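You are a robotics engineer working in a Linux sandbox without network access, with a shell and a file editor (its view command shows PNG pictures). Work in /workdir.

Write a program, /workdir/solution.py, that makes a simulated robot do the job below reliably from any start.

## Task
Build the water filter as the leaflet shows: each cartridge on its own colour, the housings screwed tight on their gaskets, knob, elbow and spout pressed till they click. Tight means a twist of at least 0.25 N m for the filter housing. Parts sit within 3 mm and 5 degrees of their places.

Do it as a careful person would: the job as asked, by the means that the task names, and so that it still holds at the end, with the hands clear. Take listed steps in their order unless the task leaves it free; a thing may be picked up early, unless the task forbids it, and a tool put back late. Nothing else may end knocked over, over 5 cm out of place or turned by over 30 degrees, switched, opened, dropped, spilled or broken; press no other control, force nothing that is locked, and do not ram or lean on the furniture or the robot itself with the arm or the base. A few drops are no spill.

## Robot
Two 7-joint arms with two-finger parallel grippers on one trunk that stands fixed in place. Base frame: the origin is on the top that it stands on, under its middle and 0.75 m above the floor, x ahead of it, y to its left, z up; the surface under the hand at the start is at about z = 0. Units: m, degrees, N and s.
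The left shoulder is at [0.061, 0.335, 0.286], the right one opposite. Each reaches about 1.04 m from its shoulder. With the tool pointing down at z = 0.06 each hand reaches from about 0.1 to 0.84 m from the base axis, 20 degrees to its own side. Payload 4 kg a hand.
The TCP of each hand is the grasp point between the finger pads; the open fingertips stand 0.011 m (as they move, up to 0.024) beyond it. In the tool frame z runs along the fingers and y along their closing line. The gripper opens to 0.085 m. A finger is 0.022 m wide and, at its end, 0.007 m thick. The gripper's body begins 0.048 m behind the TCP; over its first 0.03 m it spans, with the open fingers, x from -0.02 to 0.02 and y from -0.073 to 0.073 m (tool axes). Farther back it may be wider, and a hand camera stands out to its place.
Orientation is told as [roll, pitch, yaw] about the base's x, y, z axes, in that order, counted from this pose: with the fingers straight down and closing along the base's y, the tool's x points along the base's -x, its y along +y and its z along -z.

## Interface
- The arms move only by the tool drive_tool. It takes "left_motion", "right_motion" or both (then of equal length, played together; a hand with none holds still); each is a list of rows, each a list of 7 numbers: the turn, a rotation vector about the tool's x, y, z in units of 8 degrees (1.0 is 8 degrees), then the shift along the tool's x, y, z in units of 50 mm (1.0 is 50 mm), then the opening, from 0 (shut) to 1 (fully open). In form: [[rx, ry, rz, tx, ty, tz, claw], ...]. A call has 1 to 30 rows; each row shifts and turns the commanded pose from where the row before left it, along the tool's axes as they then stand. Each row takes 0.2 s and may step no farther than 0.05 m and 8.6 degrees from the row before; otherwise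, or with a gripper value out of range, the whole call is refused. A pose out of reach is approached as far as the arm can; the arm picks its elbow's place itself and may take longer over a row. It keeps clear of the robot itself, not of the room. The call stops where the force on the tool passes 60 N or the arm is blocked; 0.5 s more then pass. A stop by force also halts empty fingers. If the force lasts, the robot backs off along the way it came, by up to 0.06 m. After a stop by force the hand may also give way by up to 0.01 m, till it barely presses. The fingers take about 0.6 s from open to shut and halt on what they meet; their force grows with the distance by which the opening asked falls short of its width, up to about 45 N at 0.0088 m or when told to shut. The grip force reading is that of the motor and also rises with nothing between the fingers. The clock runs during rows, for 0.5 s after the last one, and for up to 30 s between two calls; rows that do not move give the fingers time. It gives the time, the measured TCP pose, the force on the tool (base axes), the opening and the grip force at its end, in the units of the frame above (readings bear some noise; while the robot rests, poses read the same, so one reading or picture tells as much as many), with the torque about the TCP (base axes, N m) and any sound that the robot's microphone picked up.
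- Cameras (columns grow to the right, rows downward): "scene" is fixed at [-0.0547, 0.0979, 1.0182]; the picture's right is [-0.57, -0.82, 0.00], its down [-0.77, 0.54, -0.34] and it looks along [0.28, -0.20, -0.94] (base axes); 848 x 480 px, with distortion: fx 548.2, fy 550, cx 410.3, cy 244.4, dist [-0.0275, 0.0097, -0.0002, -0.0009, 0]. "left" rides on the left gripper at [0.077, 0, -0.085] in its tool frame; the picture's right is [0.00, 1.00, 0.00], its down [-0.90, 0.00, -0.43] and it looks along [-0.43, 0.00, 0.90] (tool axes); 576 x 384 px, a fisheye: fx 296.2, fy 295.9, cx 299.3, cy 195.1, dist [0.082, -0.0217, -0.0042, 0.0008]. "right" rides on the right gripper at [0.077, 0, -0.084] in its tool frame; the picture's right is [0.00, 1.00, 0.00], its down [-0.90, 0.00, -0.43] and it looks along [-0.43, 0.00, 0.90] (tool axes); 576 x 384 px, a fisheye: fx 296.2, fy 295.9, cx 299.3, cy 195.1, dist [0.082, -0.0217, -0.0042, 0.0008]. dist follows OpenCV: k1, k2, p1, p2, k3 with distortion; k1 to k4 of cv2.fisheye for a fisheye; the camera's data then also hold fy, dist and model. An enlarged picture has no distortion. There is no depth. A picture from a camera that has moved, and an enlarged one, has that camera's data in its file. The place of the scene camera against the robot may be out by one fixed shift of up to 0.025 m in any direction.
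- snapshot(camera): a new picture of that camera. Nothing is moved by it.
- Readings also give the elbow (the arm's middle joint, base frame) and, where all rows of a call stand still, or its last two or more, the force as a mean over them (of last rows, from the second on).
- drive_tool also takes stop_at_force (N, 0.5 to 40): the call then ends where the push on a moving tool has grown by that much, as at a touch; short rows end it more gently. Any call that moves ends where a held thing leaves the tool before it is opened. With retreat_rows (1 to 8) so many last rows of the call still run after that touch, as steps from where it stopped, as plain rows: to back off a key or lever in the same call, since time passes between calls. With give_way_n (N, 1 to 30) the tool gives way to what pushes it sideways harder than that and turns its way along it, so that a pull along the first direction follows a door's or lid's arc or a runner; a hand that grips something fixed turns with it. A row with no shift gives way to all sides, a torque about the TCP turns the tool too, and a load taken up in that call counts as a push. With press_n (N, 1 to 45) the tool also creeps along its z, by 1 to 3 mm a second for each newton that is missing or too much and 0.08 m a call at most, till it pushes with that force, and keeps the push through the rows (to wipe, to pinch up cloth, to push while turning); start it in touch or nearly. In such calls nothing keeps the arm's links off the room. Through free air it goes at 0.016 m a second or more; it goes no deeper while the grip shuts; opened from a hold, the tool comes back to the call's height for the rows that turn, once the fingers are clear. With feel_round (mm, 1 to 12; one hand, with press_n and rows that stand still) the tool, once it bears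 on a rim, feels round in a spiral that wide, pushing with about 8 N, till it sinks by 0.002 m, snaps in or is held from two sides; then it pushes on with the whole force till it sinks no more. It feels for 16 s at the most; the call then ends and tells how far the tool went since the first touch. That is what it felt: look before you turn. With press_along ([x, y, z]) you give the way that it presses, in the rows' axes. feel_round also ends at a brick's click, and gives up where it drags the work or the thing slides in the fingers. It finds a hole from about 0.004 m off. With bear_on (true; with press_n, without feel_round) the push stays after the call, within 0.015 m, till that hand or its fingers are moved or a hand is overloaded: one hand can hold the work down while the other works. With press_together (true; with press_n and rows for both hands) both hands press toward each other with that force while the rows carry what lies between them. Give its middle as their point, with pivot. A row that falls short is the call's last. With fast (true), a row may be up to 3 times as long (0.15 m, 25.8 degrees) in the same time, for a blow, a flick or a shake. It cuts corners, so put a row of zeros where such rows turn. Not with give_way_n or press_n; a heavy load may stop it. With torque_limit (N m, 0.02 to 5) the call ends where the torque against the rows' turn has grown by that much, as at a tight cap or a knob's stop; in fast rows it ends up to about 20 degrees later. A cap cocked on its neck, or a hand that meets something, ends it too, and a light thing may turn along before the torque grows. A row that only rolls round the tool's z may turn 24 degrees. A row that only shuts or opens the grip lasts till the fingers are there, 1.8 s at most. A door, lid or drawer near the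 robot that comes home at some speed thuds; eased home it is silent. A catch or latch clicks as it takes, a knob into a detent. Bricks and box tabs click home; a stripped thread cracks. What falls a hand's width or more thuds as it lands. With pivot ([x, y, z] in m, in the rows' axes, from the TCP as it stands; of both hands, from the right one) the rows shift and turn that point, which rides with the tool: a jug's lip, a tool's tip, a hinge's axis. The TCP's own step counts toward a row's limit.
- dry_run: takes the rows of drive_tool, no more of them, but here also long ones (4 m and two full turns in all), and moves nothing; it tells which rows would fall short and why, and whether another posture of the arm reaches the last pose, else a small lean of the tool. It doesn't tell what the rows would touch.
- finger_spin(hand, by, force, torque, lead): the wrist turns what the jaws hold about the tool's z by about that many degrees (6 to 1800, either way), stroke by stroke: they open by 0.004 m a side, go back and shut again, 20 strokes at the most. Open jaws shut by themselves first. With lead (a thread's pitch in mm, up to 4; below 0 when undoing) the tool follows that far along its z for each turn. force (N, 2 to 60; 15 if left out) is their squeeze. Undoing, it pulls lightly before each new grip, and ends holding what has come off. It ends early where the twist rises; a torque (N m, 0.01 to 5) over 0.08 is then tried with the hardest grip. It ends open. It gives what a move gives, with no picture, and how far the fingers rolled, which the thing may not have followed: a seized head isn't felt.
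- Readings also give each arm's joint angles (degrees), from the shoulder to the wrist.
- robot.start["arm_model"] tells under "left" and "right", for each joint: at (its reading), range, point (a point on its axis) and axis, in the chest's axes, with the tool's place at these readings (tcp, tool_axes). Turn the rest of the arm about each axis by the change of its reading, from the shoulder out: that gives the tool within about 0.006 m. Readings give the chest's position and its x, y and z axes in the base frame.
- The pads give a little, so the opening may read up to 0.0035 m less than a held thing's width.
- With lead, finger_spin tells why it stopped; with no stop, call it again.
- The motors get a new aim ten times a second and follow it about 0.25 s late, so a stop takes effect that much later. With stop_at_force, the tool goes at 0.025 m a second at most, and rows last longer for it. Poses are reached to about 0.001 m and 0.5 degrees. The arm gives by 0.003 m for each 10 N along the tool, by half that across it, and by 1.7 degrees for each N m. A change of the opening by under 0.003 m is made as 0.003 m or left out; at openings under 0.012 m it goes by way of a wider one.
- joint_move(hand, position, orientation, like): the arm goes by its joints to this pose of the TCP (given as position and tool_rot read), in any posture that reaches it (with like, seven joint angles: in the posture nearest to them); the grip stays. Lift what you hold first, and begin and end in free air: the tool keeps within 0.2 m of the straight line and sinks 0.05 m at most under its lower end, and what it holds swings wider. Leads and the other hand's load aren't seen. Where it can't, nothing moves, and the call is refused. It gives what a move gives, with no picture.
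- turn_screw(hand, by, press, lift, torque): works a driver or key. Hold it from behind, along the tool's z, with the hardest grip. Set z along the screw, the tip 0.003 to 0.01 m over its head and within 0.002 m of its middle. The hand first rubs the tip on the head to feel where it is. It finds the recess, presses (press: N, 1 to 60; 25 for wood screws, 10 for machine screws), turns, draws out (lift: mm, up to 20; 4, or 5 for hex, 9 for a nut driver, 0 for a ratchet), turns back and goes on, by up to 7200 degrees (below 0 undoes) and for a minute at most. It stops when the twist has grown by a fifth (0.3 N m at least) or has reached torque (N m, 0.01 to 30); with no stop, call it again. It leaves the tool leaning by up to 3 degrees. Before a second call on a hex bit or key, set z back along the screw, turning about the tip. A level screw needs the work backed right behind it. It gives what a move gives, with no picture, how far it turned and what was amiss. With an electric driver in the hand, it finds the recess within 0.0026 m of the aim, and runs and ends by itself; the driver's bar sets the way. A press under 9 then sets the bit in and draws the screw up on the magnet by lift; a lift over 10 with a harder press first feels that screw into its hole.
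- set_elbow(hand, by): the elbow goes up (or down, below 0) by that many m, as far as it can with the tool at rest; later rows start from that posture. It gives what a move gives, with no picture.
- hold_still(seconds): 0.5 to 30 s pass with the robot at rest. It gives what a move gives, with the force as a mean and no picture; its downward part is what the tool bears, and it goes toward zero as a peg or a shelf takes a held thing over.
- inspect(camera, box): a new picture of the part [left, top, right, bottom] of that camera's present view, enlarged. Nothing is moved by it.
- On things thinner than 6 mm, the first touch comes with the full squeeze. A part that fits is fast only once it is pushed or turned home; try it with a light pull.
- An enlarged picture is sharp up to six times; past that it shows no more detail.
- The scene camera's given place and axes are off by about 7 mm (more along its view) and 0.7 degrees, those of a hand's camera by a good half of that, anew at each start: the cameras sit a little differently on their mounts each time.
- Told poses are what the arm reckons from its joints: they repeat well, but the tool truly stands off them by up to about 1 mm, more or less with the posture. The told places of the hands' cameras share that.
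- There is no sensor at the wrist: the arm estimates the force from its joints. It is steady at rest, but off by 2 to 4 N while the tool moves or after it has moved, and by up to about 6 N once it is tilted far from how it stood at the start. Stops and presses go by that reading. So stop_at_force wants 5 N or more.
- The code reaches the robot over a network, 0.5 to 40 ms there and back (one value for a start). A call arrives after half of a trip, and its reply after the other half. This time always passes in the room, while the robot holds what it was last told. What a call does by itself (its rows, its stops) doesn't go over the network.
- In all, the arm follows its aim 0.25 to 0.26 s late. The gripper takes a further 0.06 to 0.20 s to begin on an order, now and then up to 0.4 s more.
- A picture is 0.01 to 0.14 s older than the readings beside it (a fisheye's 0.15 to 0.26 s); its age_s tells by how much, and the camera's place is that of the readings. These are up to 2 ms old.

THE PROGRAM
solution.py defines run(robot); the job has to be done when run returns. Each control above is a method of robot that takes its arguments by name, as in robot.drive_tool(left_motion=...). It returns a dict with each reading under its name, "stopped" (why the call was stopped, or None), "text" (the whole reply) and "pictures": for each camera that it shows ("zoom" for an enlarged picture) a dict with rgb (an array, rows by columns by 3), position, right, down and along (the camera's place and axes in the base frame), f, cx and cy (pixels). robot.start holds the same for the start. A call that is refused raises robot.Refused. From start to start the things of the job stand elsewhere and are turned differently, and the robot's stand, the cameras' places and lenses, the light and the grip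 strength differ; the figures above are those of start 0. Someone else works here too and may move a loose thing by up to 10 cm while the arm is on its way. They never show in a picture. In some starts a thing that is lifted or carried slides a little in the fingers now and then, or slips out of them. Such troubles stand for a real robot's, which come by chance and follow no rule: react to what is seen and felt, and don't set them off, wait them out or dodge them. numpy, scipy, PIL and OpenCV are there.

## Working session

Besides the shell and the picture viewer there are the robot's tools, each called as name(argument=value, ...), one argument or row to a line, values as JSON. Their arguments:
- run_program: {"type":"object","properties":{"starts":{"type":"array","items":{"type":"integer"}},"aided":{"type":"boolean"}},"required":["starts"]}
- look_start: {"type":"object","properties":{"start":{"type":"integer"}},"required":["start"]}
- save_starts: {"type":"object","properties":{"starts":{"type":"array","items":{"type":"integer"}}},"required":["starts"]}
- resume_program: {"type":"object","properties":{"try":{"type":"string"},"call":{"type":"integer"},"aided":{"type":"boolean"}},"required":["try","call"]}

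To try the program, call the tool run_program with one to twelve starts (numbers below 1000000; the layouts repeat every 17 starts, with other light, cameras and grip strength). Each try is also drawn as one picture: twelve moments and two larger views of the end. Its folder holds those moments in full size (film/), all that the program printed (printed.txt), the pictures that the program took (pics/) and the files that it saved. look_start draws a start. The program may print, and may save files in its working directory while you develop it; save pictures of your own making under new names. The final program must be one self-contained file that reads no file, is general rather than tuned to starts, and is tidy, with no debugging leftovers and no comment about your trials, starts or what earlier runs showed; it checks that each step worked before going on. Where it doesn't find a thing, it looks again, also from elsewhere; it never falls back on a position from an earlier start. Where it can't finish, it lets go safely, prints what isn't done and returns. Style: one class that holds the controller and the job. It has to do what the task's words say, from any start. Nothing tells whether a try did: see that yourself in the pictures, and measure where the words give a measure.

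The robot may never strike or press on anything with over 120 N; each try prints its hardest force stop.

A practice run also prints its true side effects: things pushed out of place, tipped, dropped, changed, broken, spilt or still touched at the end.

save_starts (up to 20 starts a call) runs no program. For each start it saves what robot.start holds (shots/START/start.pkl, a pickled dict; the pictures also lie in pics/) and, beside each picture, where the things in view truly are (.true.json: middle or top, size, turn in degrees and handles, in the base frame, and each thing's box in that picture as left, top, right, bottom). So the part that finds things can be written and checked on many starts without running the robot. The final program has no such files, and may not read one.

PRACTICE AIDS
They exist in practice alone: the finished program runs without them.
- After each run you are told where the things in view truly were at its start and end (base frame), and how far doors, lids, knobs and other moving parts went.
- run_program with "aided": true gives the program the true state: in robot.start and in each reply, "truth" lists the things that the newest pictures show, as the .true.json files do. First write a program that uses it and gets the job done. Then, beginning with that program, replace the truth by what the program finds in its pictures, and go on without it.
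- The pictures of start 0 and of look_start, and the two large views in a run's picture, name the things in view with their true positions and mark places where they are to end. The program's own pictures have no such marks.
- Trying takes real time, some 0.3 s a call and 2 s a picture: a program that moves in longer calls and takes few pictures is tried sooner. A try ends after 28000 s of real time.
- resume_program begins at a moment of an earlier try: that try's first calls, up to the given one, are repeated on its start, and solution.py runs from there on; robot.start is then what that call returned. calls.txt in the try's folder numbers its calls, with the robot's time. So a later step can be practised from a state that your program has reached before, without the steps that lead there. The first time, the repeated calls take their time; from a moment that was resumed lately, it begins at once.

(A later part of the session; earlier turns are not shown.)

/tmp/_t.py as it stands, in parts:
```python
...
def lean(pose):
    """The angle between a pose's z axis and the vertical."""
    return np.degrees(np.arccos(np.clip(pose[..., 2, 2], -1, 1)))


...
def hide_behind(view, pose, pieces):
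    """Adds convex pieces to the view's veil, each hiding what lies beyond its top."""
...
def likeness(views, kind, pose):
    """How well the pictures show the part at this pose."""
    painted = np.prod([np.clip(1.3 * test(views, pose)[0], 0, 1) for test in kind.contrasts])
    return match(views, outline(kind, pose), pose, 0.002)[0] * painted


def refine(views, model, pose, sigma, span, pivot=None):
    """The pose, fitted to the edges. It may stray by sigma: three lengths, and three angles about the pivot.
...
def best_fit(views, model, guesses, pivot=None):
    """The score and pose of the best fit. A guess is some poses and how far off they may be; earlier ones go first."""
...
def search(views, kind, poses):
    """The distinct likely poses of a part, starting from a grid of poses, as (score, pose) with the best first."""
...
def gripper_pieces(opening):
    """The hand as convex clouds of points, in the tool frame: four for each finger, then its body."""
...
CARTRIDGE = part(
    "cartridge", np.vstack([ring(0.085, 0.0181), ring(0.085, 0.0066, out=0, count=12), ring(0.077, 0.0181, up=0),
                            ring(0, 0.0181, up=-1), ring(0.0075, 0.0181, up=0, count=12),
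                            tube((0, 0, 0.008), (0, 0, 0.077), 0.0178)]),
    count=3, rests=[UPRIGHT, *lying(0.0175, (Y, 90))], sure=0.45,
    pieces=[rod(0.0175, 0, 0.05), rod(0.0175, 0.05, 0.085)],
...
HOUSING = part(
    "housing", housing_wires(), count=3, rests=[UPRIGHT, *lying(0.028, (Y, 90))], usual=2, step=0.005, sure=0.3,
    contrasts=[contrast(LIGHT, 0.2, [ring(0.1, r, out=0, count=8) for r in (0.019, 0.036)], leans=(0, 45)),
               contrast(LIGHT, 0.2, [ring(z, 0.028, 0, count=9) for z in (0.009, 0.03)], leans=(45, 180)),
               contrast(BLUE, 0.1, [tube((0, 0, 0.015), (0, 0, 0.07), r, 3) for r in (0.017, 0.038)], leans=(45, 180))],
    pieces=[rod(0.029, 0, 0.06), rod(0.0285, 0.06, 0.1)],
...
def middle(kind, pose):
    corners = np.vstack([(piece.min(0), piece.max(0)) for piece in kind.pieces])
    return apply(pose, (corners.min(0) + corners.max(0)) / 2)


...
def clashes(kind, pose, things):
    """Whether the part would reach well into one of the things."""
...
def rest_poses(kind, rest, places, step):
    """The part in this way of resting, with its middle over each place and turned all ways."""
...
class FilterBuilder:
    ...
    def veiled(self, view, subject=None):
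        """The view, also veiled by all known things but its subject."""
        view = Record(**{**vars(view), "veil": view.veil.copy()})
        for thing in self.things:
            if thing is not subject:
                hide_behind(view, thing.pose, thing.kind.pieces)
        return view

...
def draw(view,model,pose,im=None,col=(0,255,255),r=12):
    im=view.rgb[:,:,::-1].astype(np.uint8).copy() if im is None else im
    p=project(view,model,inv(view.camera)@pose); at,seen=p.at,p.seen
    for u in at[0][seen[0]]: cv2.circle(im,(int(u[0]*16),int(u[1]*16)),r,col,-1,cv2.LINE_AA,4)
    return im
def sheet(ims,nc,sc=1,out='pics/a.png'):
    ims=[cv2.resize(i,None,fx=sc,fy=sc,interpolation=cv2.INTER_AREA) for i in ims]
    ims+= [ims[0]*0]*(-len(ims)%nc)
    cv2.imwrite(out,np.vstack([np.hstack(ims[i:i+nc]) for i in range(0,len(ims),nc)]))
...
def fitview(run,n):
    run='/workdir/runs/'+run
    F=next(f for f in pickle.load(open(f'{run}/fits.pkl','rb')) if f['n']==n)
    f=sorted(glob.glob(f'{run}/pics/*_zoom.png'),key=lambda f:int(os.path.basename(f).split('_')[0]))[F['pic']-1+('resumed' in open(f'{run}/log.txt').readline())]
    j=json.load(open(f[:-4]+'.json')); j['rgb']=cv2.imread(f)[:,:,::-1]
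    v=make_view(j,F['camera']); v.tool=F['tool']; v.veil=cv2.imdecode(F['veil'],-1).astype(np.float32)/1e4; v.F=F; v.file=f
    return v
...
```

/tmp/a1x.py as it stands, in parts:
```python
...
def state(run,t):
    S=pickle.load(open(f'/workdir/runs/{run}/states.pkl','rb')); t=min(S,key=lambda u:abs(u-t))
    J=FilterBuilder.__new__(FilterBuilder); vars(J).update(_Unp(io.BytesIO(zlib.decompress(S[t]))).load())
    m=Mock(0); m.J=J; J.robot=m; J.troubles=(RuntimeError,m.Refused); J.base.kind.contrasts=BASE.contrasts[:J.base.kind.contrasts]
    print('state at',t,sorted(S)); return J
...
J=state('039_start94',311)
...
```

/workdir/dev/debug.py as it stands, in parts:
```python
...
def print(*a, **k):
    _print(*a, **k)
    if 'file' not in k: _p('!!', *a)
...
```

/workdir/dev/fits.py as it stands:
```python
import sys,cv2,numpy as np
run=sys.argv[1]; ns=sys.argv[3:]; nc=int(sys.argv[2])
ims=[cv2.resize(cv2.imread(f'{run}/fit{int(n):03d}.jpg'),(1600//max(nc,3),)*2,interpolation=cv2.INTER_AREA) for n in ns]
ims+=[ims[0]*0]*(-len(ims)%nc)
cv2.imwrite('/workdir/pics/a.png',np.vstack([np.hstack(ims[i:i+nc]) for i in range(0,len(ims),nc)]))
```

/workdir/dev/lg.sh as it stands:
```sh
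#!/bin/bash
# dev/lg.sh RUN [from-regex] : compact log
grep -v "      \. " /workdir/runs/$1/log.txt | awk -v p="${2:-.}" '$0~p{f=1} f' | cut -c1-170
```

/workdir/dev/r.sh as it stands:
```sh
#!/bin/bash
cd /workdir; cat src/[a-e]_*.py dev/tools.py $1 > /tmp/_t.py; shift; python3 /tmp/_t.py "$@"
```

View /workdir/pics/a.png

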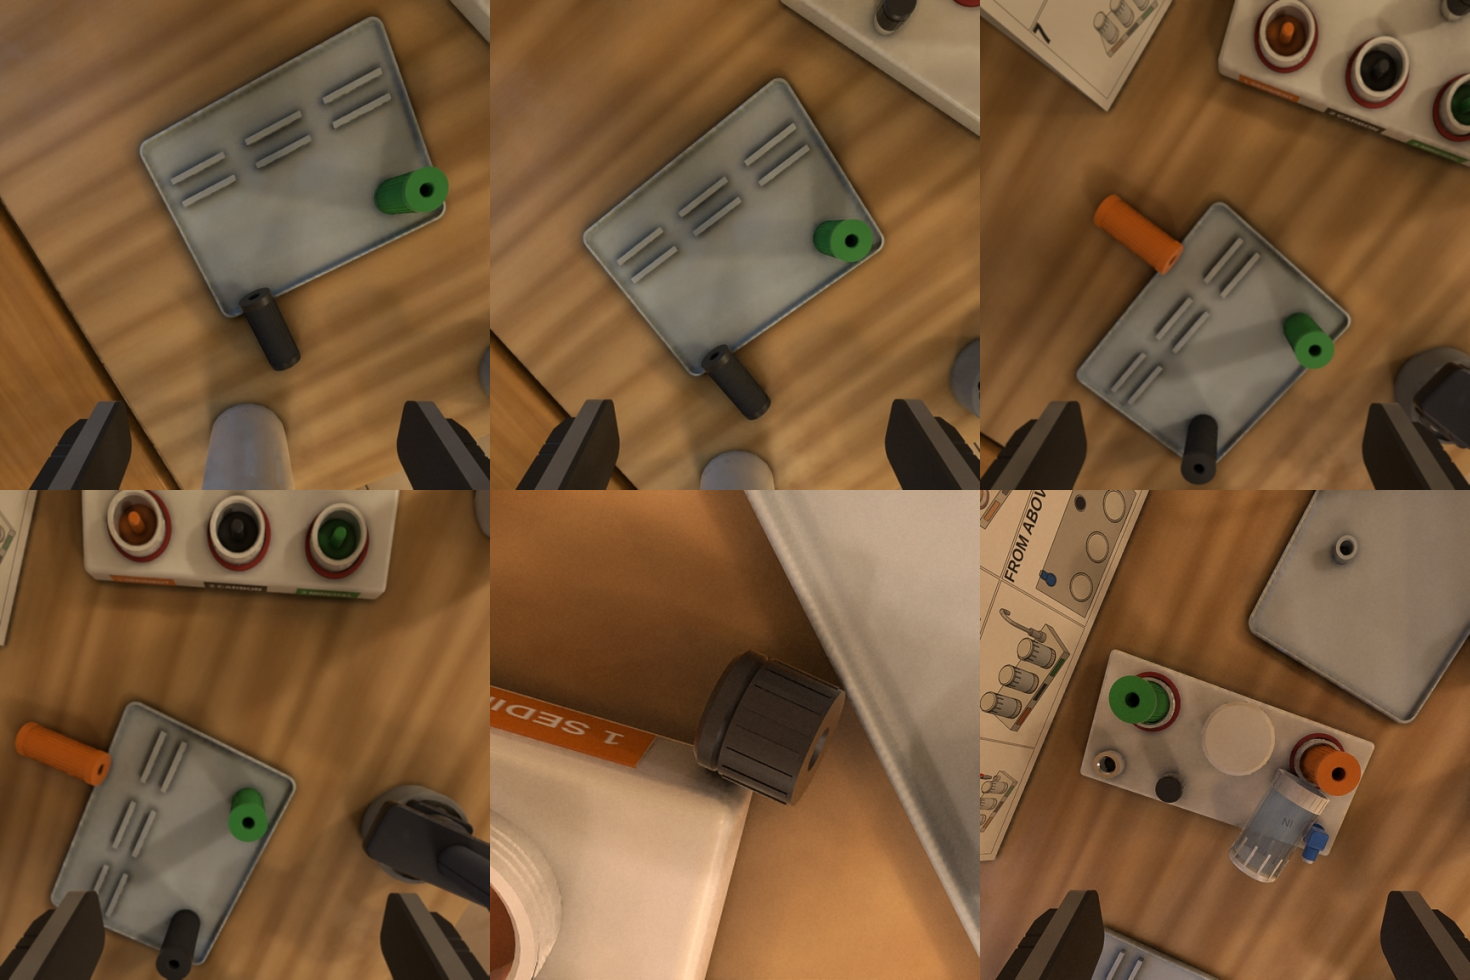

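```bash
cd /workdir && cat > /tmp/a1.py <<'P'
ims=[]
for r,n,t0,kind,c in (('107',60,489,CARTRIDGE,(.178,.244)),('107',61,489,CARTRIDGE,(.178,.244)),('103',67,511,CARTRIDGE,(.375,.07)),('103',68,511,CARTRIDGE,(.375,.07)),('97',97,874,HOUSING,(.283,-.173))):
    import contextlib
    with contextlib.redirect_stdout(io.StringIO()): J=state('040_start'+r,t0)
    v=fitview('040_start'+r,n); v.veil[3:-3,3:-3]=9; hide_behind(v,v.tool,gripper_pieces(.085))
    places=J.places(np.array(c)-.04,np.array(c)+.04,kind.step)
    for nm,shown in (('raw',[v]),('veiled',[J.veiled(v)])):
        R=search(shown,kind,rest_poses(kind,kind.rests[1],places,kind.step))
        print(r,n,nm,[(round(float(s),2),middle(kind,p).round(3).tolist(),round(lean(p)),clashes(kind,p,J.things),[round(float(t(shown,p)[0]),2) for t in kind.contrasts]) for s,p in R[:2]])
    s,p=R[0]; im=draw(v,kind.wires,p); ims.append(im)
    s2,p2=best_fit(shown,kind.wires,[(p,(.004,.004,.003,25,25,10))]); print('   wide',round(s2,2),middle(kind,p2),lean(p2),likeness(shown,kind,p2))
    p3=refine(shown,kind.wires,p,(.01,.01,.01,10,10,10),.005); print('   refine',middle(kind,p3),lean(p3),likeness(shown,kind,p3))
sheet(ims,3,.85)
P
cat dev/sim.py /tmp/a1.py > /tmp/a1x.py; dev/r.sh /tmp/a1x.py
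```

```text
107 60 raw [(0.4, [0.178, 0.245, 0.021], 90, False, []), (0.34, [0.155, 0.269, 0.021], 90, False, [])]
107 60 veiled [(0.4, [0.178, 0.245, 0.021], 90, False, []), (0.34, [0.155, 0.269, 0.021], 90, False, [])]
   wide 0.61 [0.1779 0.2445 0.0219] 99.47619237803096 0.6081428571428571
   refine [0.1778 0.2445 0.0217] 99.42762250635639 0.575
107 61 raw [(0.42, [0.178, 0.245, 0.02], 90, False, []), (0.31, [0.181, 0.245, 0.022], 90, False, [])]
107 61 veiled [(0.42, [0.178, 0.245, 0.02], 90, False, []), (0.31, [0.181, 0.245, 0.022], 90, False, [])]
   wide 0.64 [0.1777 0.2446 0.0213] 99.5987332714413 0.6382089552238805
   refine [0.1778 0.2449 0.0192] 91.31989998582189 0.4222058823529412
103 67 raw [(0.37, [0.382, 0.107, 0.021], 90, False, []), (0.33, [0.375, 0.07, 0.021], 90, False, [])]
103 67 veiled [(0.37, [0.382, 0.107, 0.021], 90, False, []), (0.33, [0.375, 0.07, 0.021], 90, False, [])]
   wide 0.41 [0.3821 0.1051 0.0214] 93.25274367291156 0.4130487804878049
   refine [0.3821 0.1063 0.0217] 93.30757344558548 0.2947272727272727
103 68 raw [(0.39, [0.375, 0.072, 0.02], 90, False, []), (0.33, [0.375, 0.072, 0.02], 90, False, [])]
103 68 veiled [(0.39, [0.375, 0.072, 0.02], 90, False, []), (0.33, [0.375, 0.072, 0.02], 90, False, [])]
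   wide 0.64 [0.3753 0.0712 0.0218] 98.05275611186755 0.6402857142857142
   refine [0.3752 0.0711 0.0222] 98.1491809013831 0.6224999999999999
97 97 raw [(0.23, [0.282, -0.172, 0.056], 90, False, [1.0, 0.43, 0.75]), (0.16, [0.282, -0.175, 0.058], 90, False, [1.0, 0.62, 0.5])]
97 97 veiled [(0.23, [0.282, -0.172, 0.056], 90, False, [1.0, 0.43, 0.75]), (0.13, [0.282, -0.176, 0.059], 90, False, [1.0, 0.64, 0.75])]
   wide 0.51 [ 0.2817 -0.1728  0.0568] 93.22045384227816 0.22249734742666818
   refine [ 0.2821 -0.1728  0.0578] 92.9130080181891 0.18805154595243406
```

View /workdir/pics/a.png

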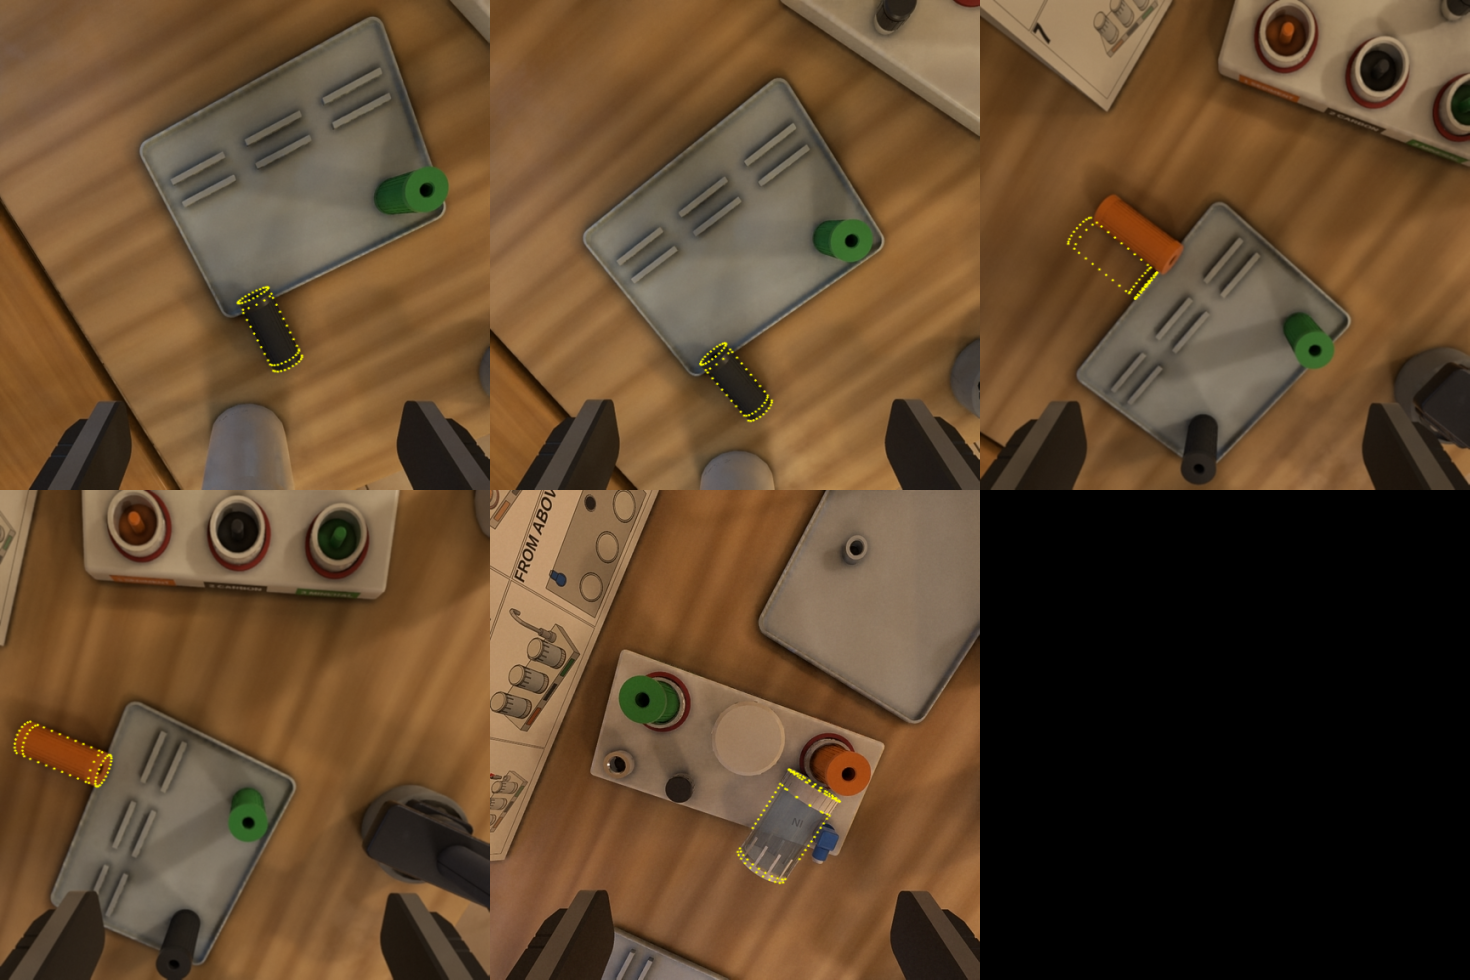

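```bash
cd /workdir && dev/lg.sh 040_start100 "DROP gasket" | sed -n 1,125p | grep -v -E "find_base|follow base|follow tray|bare spots" | cut -c1-125
```

```text
 244.1 ** DROP gasket [0.2378 0.1294 0.0975]
 245.6    forget gasket [0.2378 0.1296 0.0975]
 246.9 !! gasket: it slipped out of the fingers
 268.0   found gasket [0.238  0.1269 0.0113] lean 0 0.72  pic 28
 275.8    locate #24 0.71 True [0.2377 0.1271 0.0133] lean 0 d (-0.3 0.2 1.9|0.2 -0.1 8.9)
 275.8   plan gasket right cost 1.0 tilt 0 w 0.006 [0.2377 0.1271 0.0133] lean 0 
 294.3    follow gasket #25 0.65 True d (0.5 -0.9 -0.7|-0.6 -0.1 -0.0)
 299.7    follow gasket #26 0.65 True d (-0.3 -0.0 -0.2|0.1 0.1 -0.0)
 305.8   insert
 315.2    load #27 0.48 True d (-5.4 -0.2 -1.2|2.5 -8.9 0.0)
 321.8    load #29 0.48 True d (-0.5 -0.2 0.4|-1.0 -0.2 -0.3)
 331.4    examine #32 0.65 (-0.5 1.1 38.9|-17.7 -3.7 -0.4) lean 18.1 False
 331.4   strip_down
 347.3    examine #34 0.62 (-0.0 0.9 39.3|-17.6 -3.3 0.9) lean 18.0 False
 360.6    press low
 362.9    examine #36 0.64 (-0.1 2.7 40.1|-21.7 -4.1 1.1) lean 22.1 False
 362.9 !! gasket: the gasket doesn't sit right
 378.2   strip_down
 392.8    examine #39 0.64 (-0.1 2.9 40.0|-21.7 -4.3 0.0) lean 22.1 False
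 401.1    press low
 403.4    examine #41 0.67 (-0.1 2.9 40.1|-21.6 -4.1 0.7) lean 22.0 False
 403.4 !! gasket: the gasket doesn't sit right
 418.5   strip_down
 432.2    examine #44 0.64 (-0.1 2.9 40.2|-21.7 -4.1 0.7) lean 22.1 False
 439.5    press low
 441.8    examine #46 0.63 (-0.1 3.0 40.1|-22.1 -4.5 -0.4) lean 22.5 False
 441.8 !! gasket: the gasket doesn't sit right
 457.0   plan gasket left cost 9.7 tilt 22 w 0.006 [ 0.3269 -0.2663  0.0407] lean 22 
 465.0    follow gasket #48 0.52 True d (1.8 1.0 0.7|0.3 -0.5 -0.0)
 470.7 !! gasket: the left hand met something
 478.6   plan gasket left cost 6.3 tilt 23 w 0.006 [ 0.3287 -0.2653  0.0414] lean 23 
 489.5    follow gasket #50 0.53 True d (1.0 0.7 -0.8|-3.5 1.4 -0.0)
 496.8    follow gasket #51 0.60 True d (0.5 -0.1 -0.3|-0.6 0.0 -0.0)
 499.8 !! gasket: the left hand falls short
 510.8   plan gasket left cost 4.5 tilt 19 w 0.006 [ 0.3302 -0.2647  0.0403] lean 19 
 523.5    follow gasket #53 0.53 True d (-0.2 0.2 -0.2|0.1 0.2 0.0)
 527.1    follow gasket #54 0.57 True d (0.2 -0.1 0.0|-0.1 -0.6 -0.0)
 534.2   insert
 541.9    load #55 0.00 False d (0.0 0.0 0.0|-0.0 -0.0 -0.0)
 541.9 !! gasket: the gasket doesn't show in the hand
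 557.5   insert
 573.2    load #57 0.00 False d (0.0 0.0 0.0|-0.0 -0.0 -0.0)
 573.2 !! gasket: the gasket doesn't show in the hand
 588.3   insert
 604.0    load #59 0.00 False d (0.0 0.0 0.0|-0.0 -0.0 -0.0)
 604.0 !! gasket: the gasket doesn't show in the hand
 604.0   set_down
 612.5    load #60 0.00 False d (0.0 0.0 0.0|-0.0 -0.0 -0.0)
 632.8   plan gasket left cost 3.5 tilt 19 w 0.006 [ 0.3297 -0.2653  0.0433] lean 19 
 645.3    follow gasket #62 0.51 True d (-0.1 1.5 -2.4|-4.3 -0.1 -0.1)
 651.1    follow gasket #63 0.59 True d (0.3 -0.3 -0.6|-0.4 -0.3 -0.0)
 654.2 !! gasket: the left hand falls short
 666.8   plan gasket left cost 4.7 tilt 18 w 0.006 [ 0.3299 -0.2642  0.0404] lean 18 
 681.9    follow gasket #65 0.59 True d (-0.6 -0.3 -0.3|-0.1 0.5 0.0)
 686.5    follow gasket #66 0.62 True d (-0.0 -0.0 -0.0|-0.2 -0.3 -0.0)
 689.7 !! gasket: the left hand falls short
 703.4   plan gasket left cost 4.8 tilt 18 w 0.006 [ 0.3293 -0.2645  0.04  ] lean 18 
 717.9    follow gasket #68 0.54 True d (0.5 0.5 0.2|0.3 0.2 0.0)
 723.7    follow gasket #69 0.61 True d (-0.2 -0.3 -0.1|-0.0 -0.3 -0.0)
 730.9   insert
 739.5    load #70 0.00 False d (0.0 0.0 0.0|-0.0 -0.0 -0.0)
 739.5 !! gasket: the gasket doesn't show in the hand
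 754.9   insert
 770.9    load #72 0.00 False d (0.0 0.0 0.0|-0.0 -0.0 -0.0)
 770.9 !! gasket: the gasket doesn't show in the hand
 787.2   insert
 803.2    load #74 0.00 False d (0.0 0.0 0.0|-0.0 -0.0 -0.0)
 803.2 !! gasket: the gasket doesn't show in the hand
 803.2   set_down
 813.3    load #75 0.00 False d (0.0 0.0 0.0|-0.0 -0.0 -0.0)
 834.5   plan gasket left cost 3.8 tilt 18 w 0.006 [ 0.3306 -0.265   0.043 ] lean 18 
 848.2    follow gasket #77 0.51 True d (-0.7 1.2 -2.4|-1.8 1.2 -0.0)
 853.4    follow gasket #78 0.61 True d (0.3 -0.5 -0.5|-0.4 -0.1 -0.0)
 856.5 !! gasket: the left hand falls short
 869.4   plan gasket left cost 4.5 tilt 16 w 0.006 [ 0.3302 -0.2642  0.0401] lean 16 
 882.8    follow gasket #80 0.61 True d (-0.7 0.0 -0.6|-0.2 0.6 -0.0)
 887.6 !! gasket: the left hand met something
 887.6 !! FAILED the gasket couldn't be fitted
 897.0 INSTALL gasket
 897.0   plan gasket right cost 1.1 tilt 0 w 0.006 [0.2389 0.214  0.0109] lean 0 
 911.2    follow gasket #81 0.63 True d (-0.4 0.3 1.1|-0.2 0.0 -0.0)
 915.2    follow gasket #82 0.65 True d (-0.0 -0.1 0.2|0.1 0.0 0.0)
 921.8 ** DROP gasket [0.2384 0.2142 0.0709]
 923.1    forget gasket [0.2385 0.2142 0.0708]
 924.5 !! gasket: it slipped out of the fingers
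```

```bash
cd /workdir && dev/lg.sh 040_start98 "DROP gasket" | awk '$1>465 && $1<1270' | grep -v -E "find_base|follow base|follow tray|bare spots" | cut -c1-125; echo; dev/lg.sh 040_start106 "INSTALL gasket" | awk '$1>900 && $1<1150' | grep -v -E "find_base|follow base|follow tray|bare spots" | cut -c1-125
```

```text
 468.7 ** DROP gasket [ 0.3929 -0.0952  0.0995]
 470.3    forget gasket [ 0.3929 -0.0952  0.0995]
 471.6 !! gasket: it slipped out of the fingers
 479.6   found gasket [ 0.3905 -0.0966  0.0407] lean 0 0.76  pic 51
 488.5    locate #49 0.71 True [ 0.3908 -0.0968  0.0472] lean 0 d (0.3 -0.2 6.5|-0.0 0.3 4.0)
 488.5   plan gasket right cost 0.5 tilt 0 w 0.006 [ 0.3908 -0.0968  0.0472] lean 0 
 504.4    follow gasket #50 0.69 True d (-0.1 -0.7 -0.5|-0.3 -0.2 0.0)
 508.3    follow gasket #51 0.73 True d (-0.1 0.2 -0.0|0.2 0.1 -0.0)
 515.1   insert
 522.1    load #52 0.66 True d (-0.6 -0.5 -1.1|2.5 0.2 -0.4)
 527.3    load #54 0.62 True d (-0.2 -0.1 0.2|-0.4 -0.0 -0.2)
 535.5    examine #57 0.64 (0.2 -0.7 37.0|-13.9 -7.3 0.8) lean 15.7 False
 535.5   strip_down
 545.0    examine #59 0.62 (0.1 -0.2 38.0|-13.6 -8.5 0.1) lean 16.0 False
 557.7    press low
 560.1    examine #61 0.66 (0.6 -1.0 30.1|-0.2 0.1 0.0) lean 0.3 False
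 560.1 INSTALL gasket
 560.1   plan gasket right cost 2.1 tilt 8 w 0.006 [0.3215 0.2252 0.0104] lean 8 
 572.5    follow gasket #62 0.68 True d (-0.1 -0.5 -1.2|0.2 0.1 0.0)
 579.1    follow gasket #63 0.70 True d (-0.4 -0.3 -0.4|0.1 0.1 0.0)
 582.2 !! gasket: the right hand falls short
 598.8   plan gasket right cost 2.5 tilt 8 w 0.006 [0.3211 0.2245 0.0088] lean 8 
 615.5    follow gasket #65 0.68 True d (0.1 -0.0 0.0|-0.0 -0.1 -0.0)
 619.9    follow gasket #66 0.70 True d (0.2 -0.1 -0.2|0.0 -0.0 -0.0)
 623.1 !! gasket: the right hand falls short
 638.6   plan gasket right cost 2.6 tilt 8 w 0.006 [0.3214 0.2244 0.0086] lean 8 
 656.6    follow gasket #68 0.67 True d (-0.1 -0.0 0.2|-0.0 0.0 -0.0)
 660.9    follow gasket #69 0.70 True d (0.1 -0.2 0.0|0.1 0.1 0.0)
 667.6    forget gasket [0.3219 0.2226 0.016 ]
 669.1 !! gasket: it slipped out of the fingers
 689.8    forget cartridge [0.2463 0.2399 0.0421]
 689.8    forget cartridge [0.2463 0.1547 0.0432]
 689.8   found gasket [0.3235 0.2265 0.004 ] lean 0 0.76  pic 70
 697.5    locate #73 0.60 True [0.3231 0.226  0.0096] lean 8 d (-0.4 -0.5 5.6|7.0 -4.5 -0.7)
 697.5   found cartridge [0.2497 0.2432 0.0426] lean 0 0.71 [ 0.0297 -0.0511  1.1647] pic 70
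 710.2    locate #76 0.00 True [0.2503 0.2428 0.0465] lean 0 d (0.6 -0.5 3.8|0.1 -0.0 0.0)
 710.2   found cartridge [0.2501 0.1584 0.0437] lean 0 0.63 [ 0.5826 -0.9317  1.4008] pic 70
 717.9    locate #79 0.00 True [0.2507 0.1587 0.0462] lean 0 d (0.6 0.3 2.5|0.0 -0.0 0.0)
 717.9   plan gasket right cost 2.4 tilt 8 w 0.006 [0.3231 0.226  0.0096] lean 8 
 736.8    follow gasket #80 0.68 True d (0.2 -0.4 -0.6|0.1 -0.5 -0.0)
 741.1    follow gasket #81 0.69 True d (0.3 -0.1 -0.2|0.1 -0.1 -0.0)
 748.3    forget gasket [0.3236 0.2255 0.0088]
 748.3 !! gasket: the fingers missed it
 770.0    forget cartridge [0.2461 0.0704 0.0444]
 770.0    forget cartridge [0.2503 0.2428 0.0465]
 770.0   found gasket [0.3277 0.2302 0.0039] lean 0 0.75  pic 80
 778.3    locate #85 0.69 True [0.3278 0.2298 0.0101] lean 9 d (0.1 -0.5 6.2|7.4 -4.5 0.0)
 778.3   found cartridge [0.255  0.0777 0.043 ] lean 0 0.63 [-0.8302 -0.5938  1.3823] pic 80
 791.0    locate #88 0.00 True [0.2558 0.0785 0.0455] lean 0 d (0.9 0.8 2.5|-0.0 -0.2 0.0)
 796.5    forget cartridge [0.2507 0.1587 0.0462]
 901.8    forget housing [ 0.238  -0.6142  0.0328]
 901.8   found housing [ 0.2372 -0.6109  0.029 ] lean 90 0.53  pic 93
 917.5    locate #94 0.42 True [ 0.2367 -0.6112  0.0277] lean 90 d (-0.5 -0.3 -1.3|0.0 0.2 -0.3)
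 951.5   found cartridge [0.2553 0.2471 0.0548] lean 0 0.55 [ 0.0557 -0.0323  1.1508] pic 97
 966.2    locate #98 0.00 True [0.2538 0.2462 0.0465] lean 0 d (-1.5 -1.0 -8.3|0.1 -0.1 -0.0)
 966.2   found cartridge [0.2555 0.1641 0.0535] lean 0 0.55 [ 0.5556 -0.8811  1.3932] pic 97
 973.5    locate #101 0.00 True [0.2545 0.1618 0.047 ] lean 0 d (-1.0 -2.3 -6.5|0.0 -0.1 -0.0)
 973.5   plan gasket right cost 2.5 tilt 8 w 0.006 [0.3278 0.2298 0.0101] lean 8 
 993.7    follow gasket #102 0.67 True d (-0.4 -0.4 -1.1|0.0 0.0 0.0)
 999.5    follow gasket #103 0.69 True d (0.2 0.1 -0.2|-0.1 0.1 0.0)
1007.0   insert
1016.4    load #104 0.00 False d (0.0 0.0 0.0|0.0 0.0 0.0)
1016.4 !! gasket: the gasket doesn't show in the hand
1030.5   insert
1044.1    load #106 0.00 False d (0.0 0.0 0.0|0.0 0.0 0.0)
1044.1 !! gasket: the gasket doesn't show in the hand
1058.2   insert
1072.0    load #108 0.00 False d (0.0 0.0 0.0|0.0 0.0 0.0)
1072.0 !! gasket: the gasket doesn't show in the hand
1072.0   set_down
1080.2    load #109 0.00 False d (0.0 0.0 0.0|0.0 0.0 0.0)
1087.9    forget gasket [0.3281 0.2309 0.0109]
1089.1 !! gasket: it slipped out of the fingers
1109.6   found gasket [0.3296 0.2364 0.0044] lean 0 0.75  pic 111
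1117.0    locate #113 0.56 True [0.33   0.2359 0.0098] lean 9 d (0.4 -0.5 5.4|5.7 -7.3 11.0)
1117.0   plan gasket right cost 3.5 tilt 9 w 0.006 [0.33   0.2359 0.0098] lean 9 
1135.5    follow gasket #114 0.68 True d (-0.4 -0.5 -0.9|0.9 2.0 0.0)
1140.4 !! gasket: the right hand met something
1155.7   plan gasket right cost 3.8 tilt 8 w 0.006 [0.3297 0.2354 0.0089] lean 8 
1172.0    follow gasket #116 0.67 True d (0.4 -0.2 -0.1|0.1 0.1 0.0)
1175.5    follow gasket #117 0.68 True d (-0.0 0.0 -0.2|0.1 0.1 0.0)
1182.8    forget gasket [0.33   0.2353 0.0086]
1182.8 !! gasket: the fingers missed it
1203.3    forget cartridge [0.2538 0.2462 0.0465]
1203.3    forget cartridge [0.2545 0.1618 0.047 ]
1210.7    forget cartridge [0.2558 0.0785 0.0455]
1210.7   found cartridge [0.2585 0.0836 0.0438] lean 0 0.67 [-0.6591 -0.7534  1.4467] pic 120
1223.4    locate #123 0.00 True [0.2588 0.0842 0.0458] lean 0 d (0.4 0.7 2.0|0.1 -0.2 0.0)
1268.4 !! FAILED 

 908.5 INSTALL gasket
 908.5   plan gasket left cost 1.3 tilt 0 w 0.006 [0.3473 0.0206 0.0121] lean 0 
 917.6    follow gasket #65 0.68 True d (0.2 0.9 0.9|0.2 0.2 0.0)
 921.5    follow gasket #66 0.73 True d (-0.3 -0.1 0.3|0.1 -0.0 -0.0)
 926.6   insert
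 933.2    load #67 0.00 False d (0.0 0.0 0.0|0.0 0.0 0.0)
 933.2 !! gasket: the gasket doesn't show in the hand
 947.6   insert
 961.9    load #69 0.00 False d (0.0 0.0 0.0|0.0 0.0 0.0)
 961.9 !! gasket: the gasket doesn't show in the hand
 975.4   insert
 989.7    load #71 0.00 False d (0.0 0.0 0.0|0.0 0.0 0.0)
 989.7 !! gasket: the gasket doesn't show in the hand
 989.7   set_down
 997.0    load #72 0.00 False d (0.0 0.0 0.0|0.0 0.0 0.0)
1014.5   plan gasket left cost 1.2 tilt 0 w 0.006 [0.3471 0.021  0.0123] lean 0 
1024.5    follow gasket #74 0.31 True d (14.2 12.6 -0.4|2.0 -0.6 -0.0)
1028.5    follow gasket #75 0.41 True d (-5.4 -3.4 2.5|-3.5 -1.0 -0.0)
1036.1   insert
1042.8    load #76 0.00 False d (0.0 0.0 0.0|0.0 0.0 0.0)
1042.8 !! gasket: the gasket doesn't show in the hand
1056.5   insert
1071.2    load #78 0.00 False d (0.0 0.0 0.0|0.0 0.0 0.0)
1071.2 !! gasket: the gasket doesn't show in the hand
1084.8   insert
1098.9    load #80 0.00 False d (0.0 0.0 0.0|0.0 0.0 0.0)
1098.9 !! gasket: the gasket doesn't show in the hand
1098.9   set_down
1106.4    load #81 0.00 False d (0.0 0.0 0.0|0.0 0.0 0.0)
1123.9   plan gasket left cost 0.9 tilt 2 w 0.006 [0.3564 0.0296 0.0146] lean 2 
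1132.5    follow gasket #83 0.36 True d (-4.0 -4.4 0.6|-1.1 -1.0 -0.0)
1137.1    follow gasket #84 0.38 True d (-0.2 -0.2 -0.1|-0.5 0.3 -0.0)
1142.8   insert
1145.0 ** DROP gasket [ 0.3595 -0.0002  0.1196]
1146.3    forget gasket [ 0.3595 -0.0002  0.1195]
1147.7 !! gasket: it slipped out of the fingers
```

```bash
cd /workdir && python3 dev/fits.py runs/040_start100 4 32 36 51 55 && cp pics/a.png pics/b.png && python3 dev/fits.py runs/040_start98 4 62 63 103 104 && cp pics/a.png pics/c.png && python3 dev/fits.py runs/040_start106 4 66 67 74 76 && python3 -c "
import cv2,numpy as np
I=[cv2.imread('pics/%s.png'%n) for n in 'bca']; im=np.vstack(I); print(im.shape); cv2.imwrite('pics/a.png',cv2.resize(im,None,fx=1500/im.shape[1],fy=1500/im.shape[1],interpolation=cv2.INTER_AREA))"
```

```text
(1200, 1600, 3)
```

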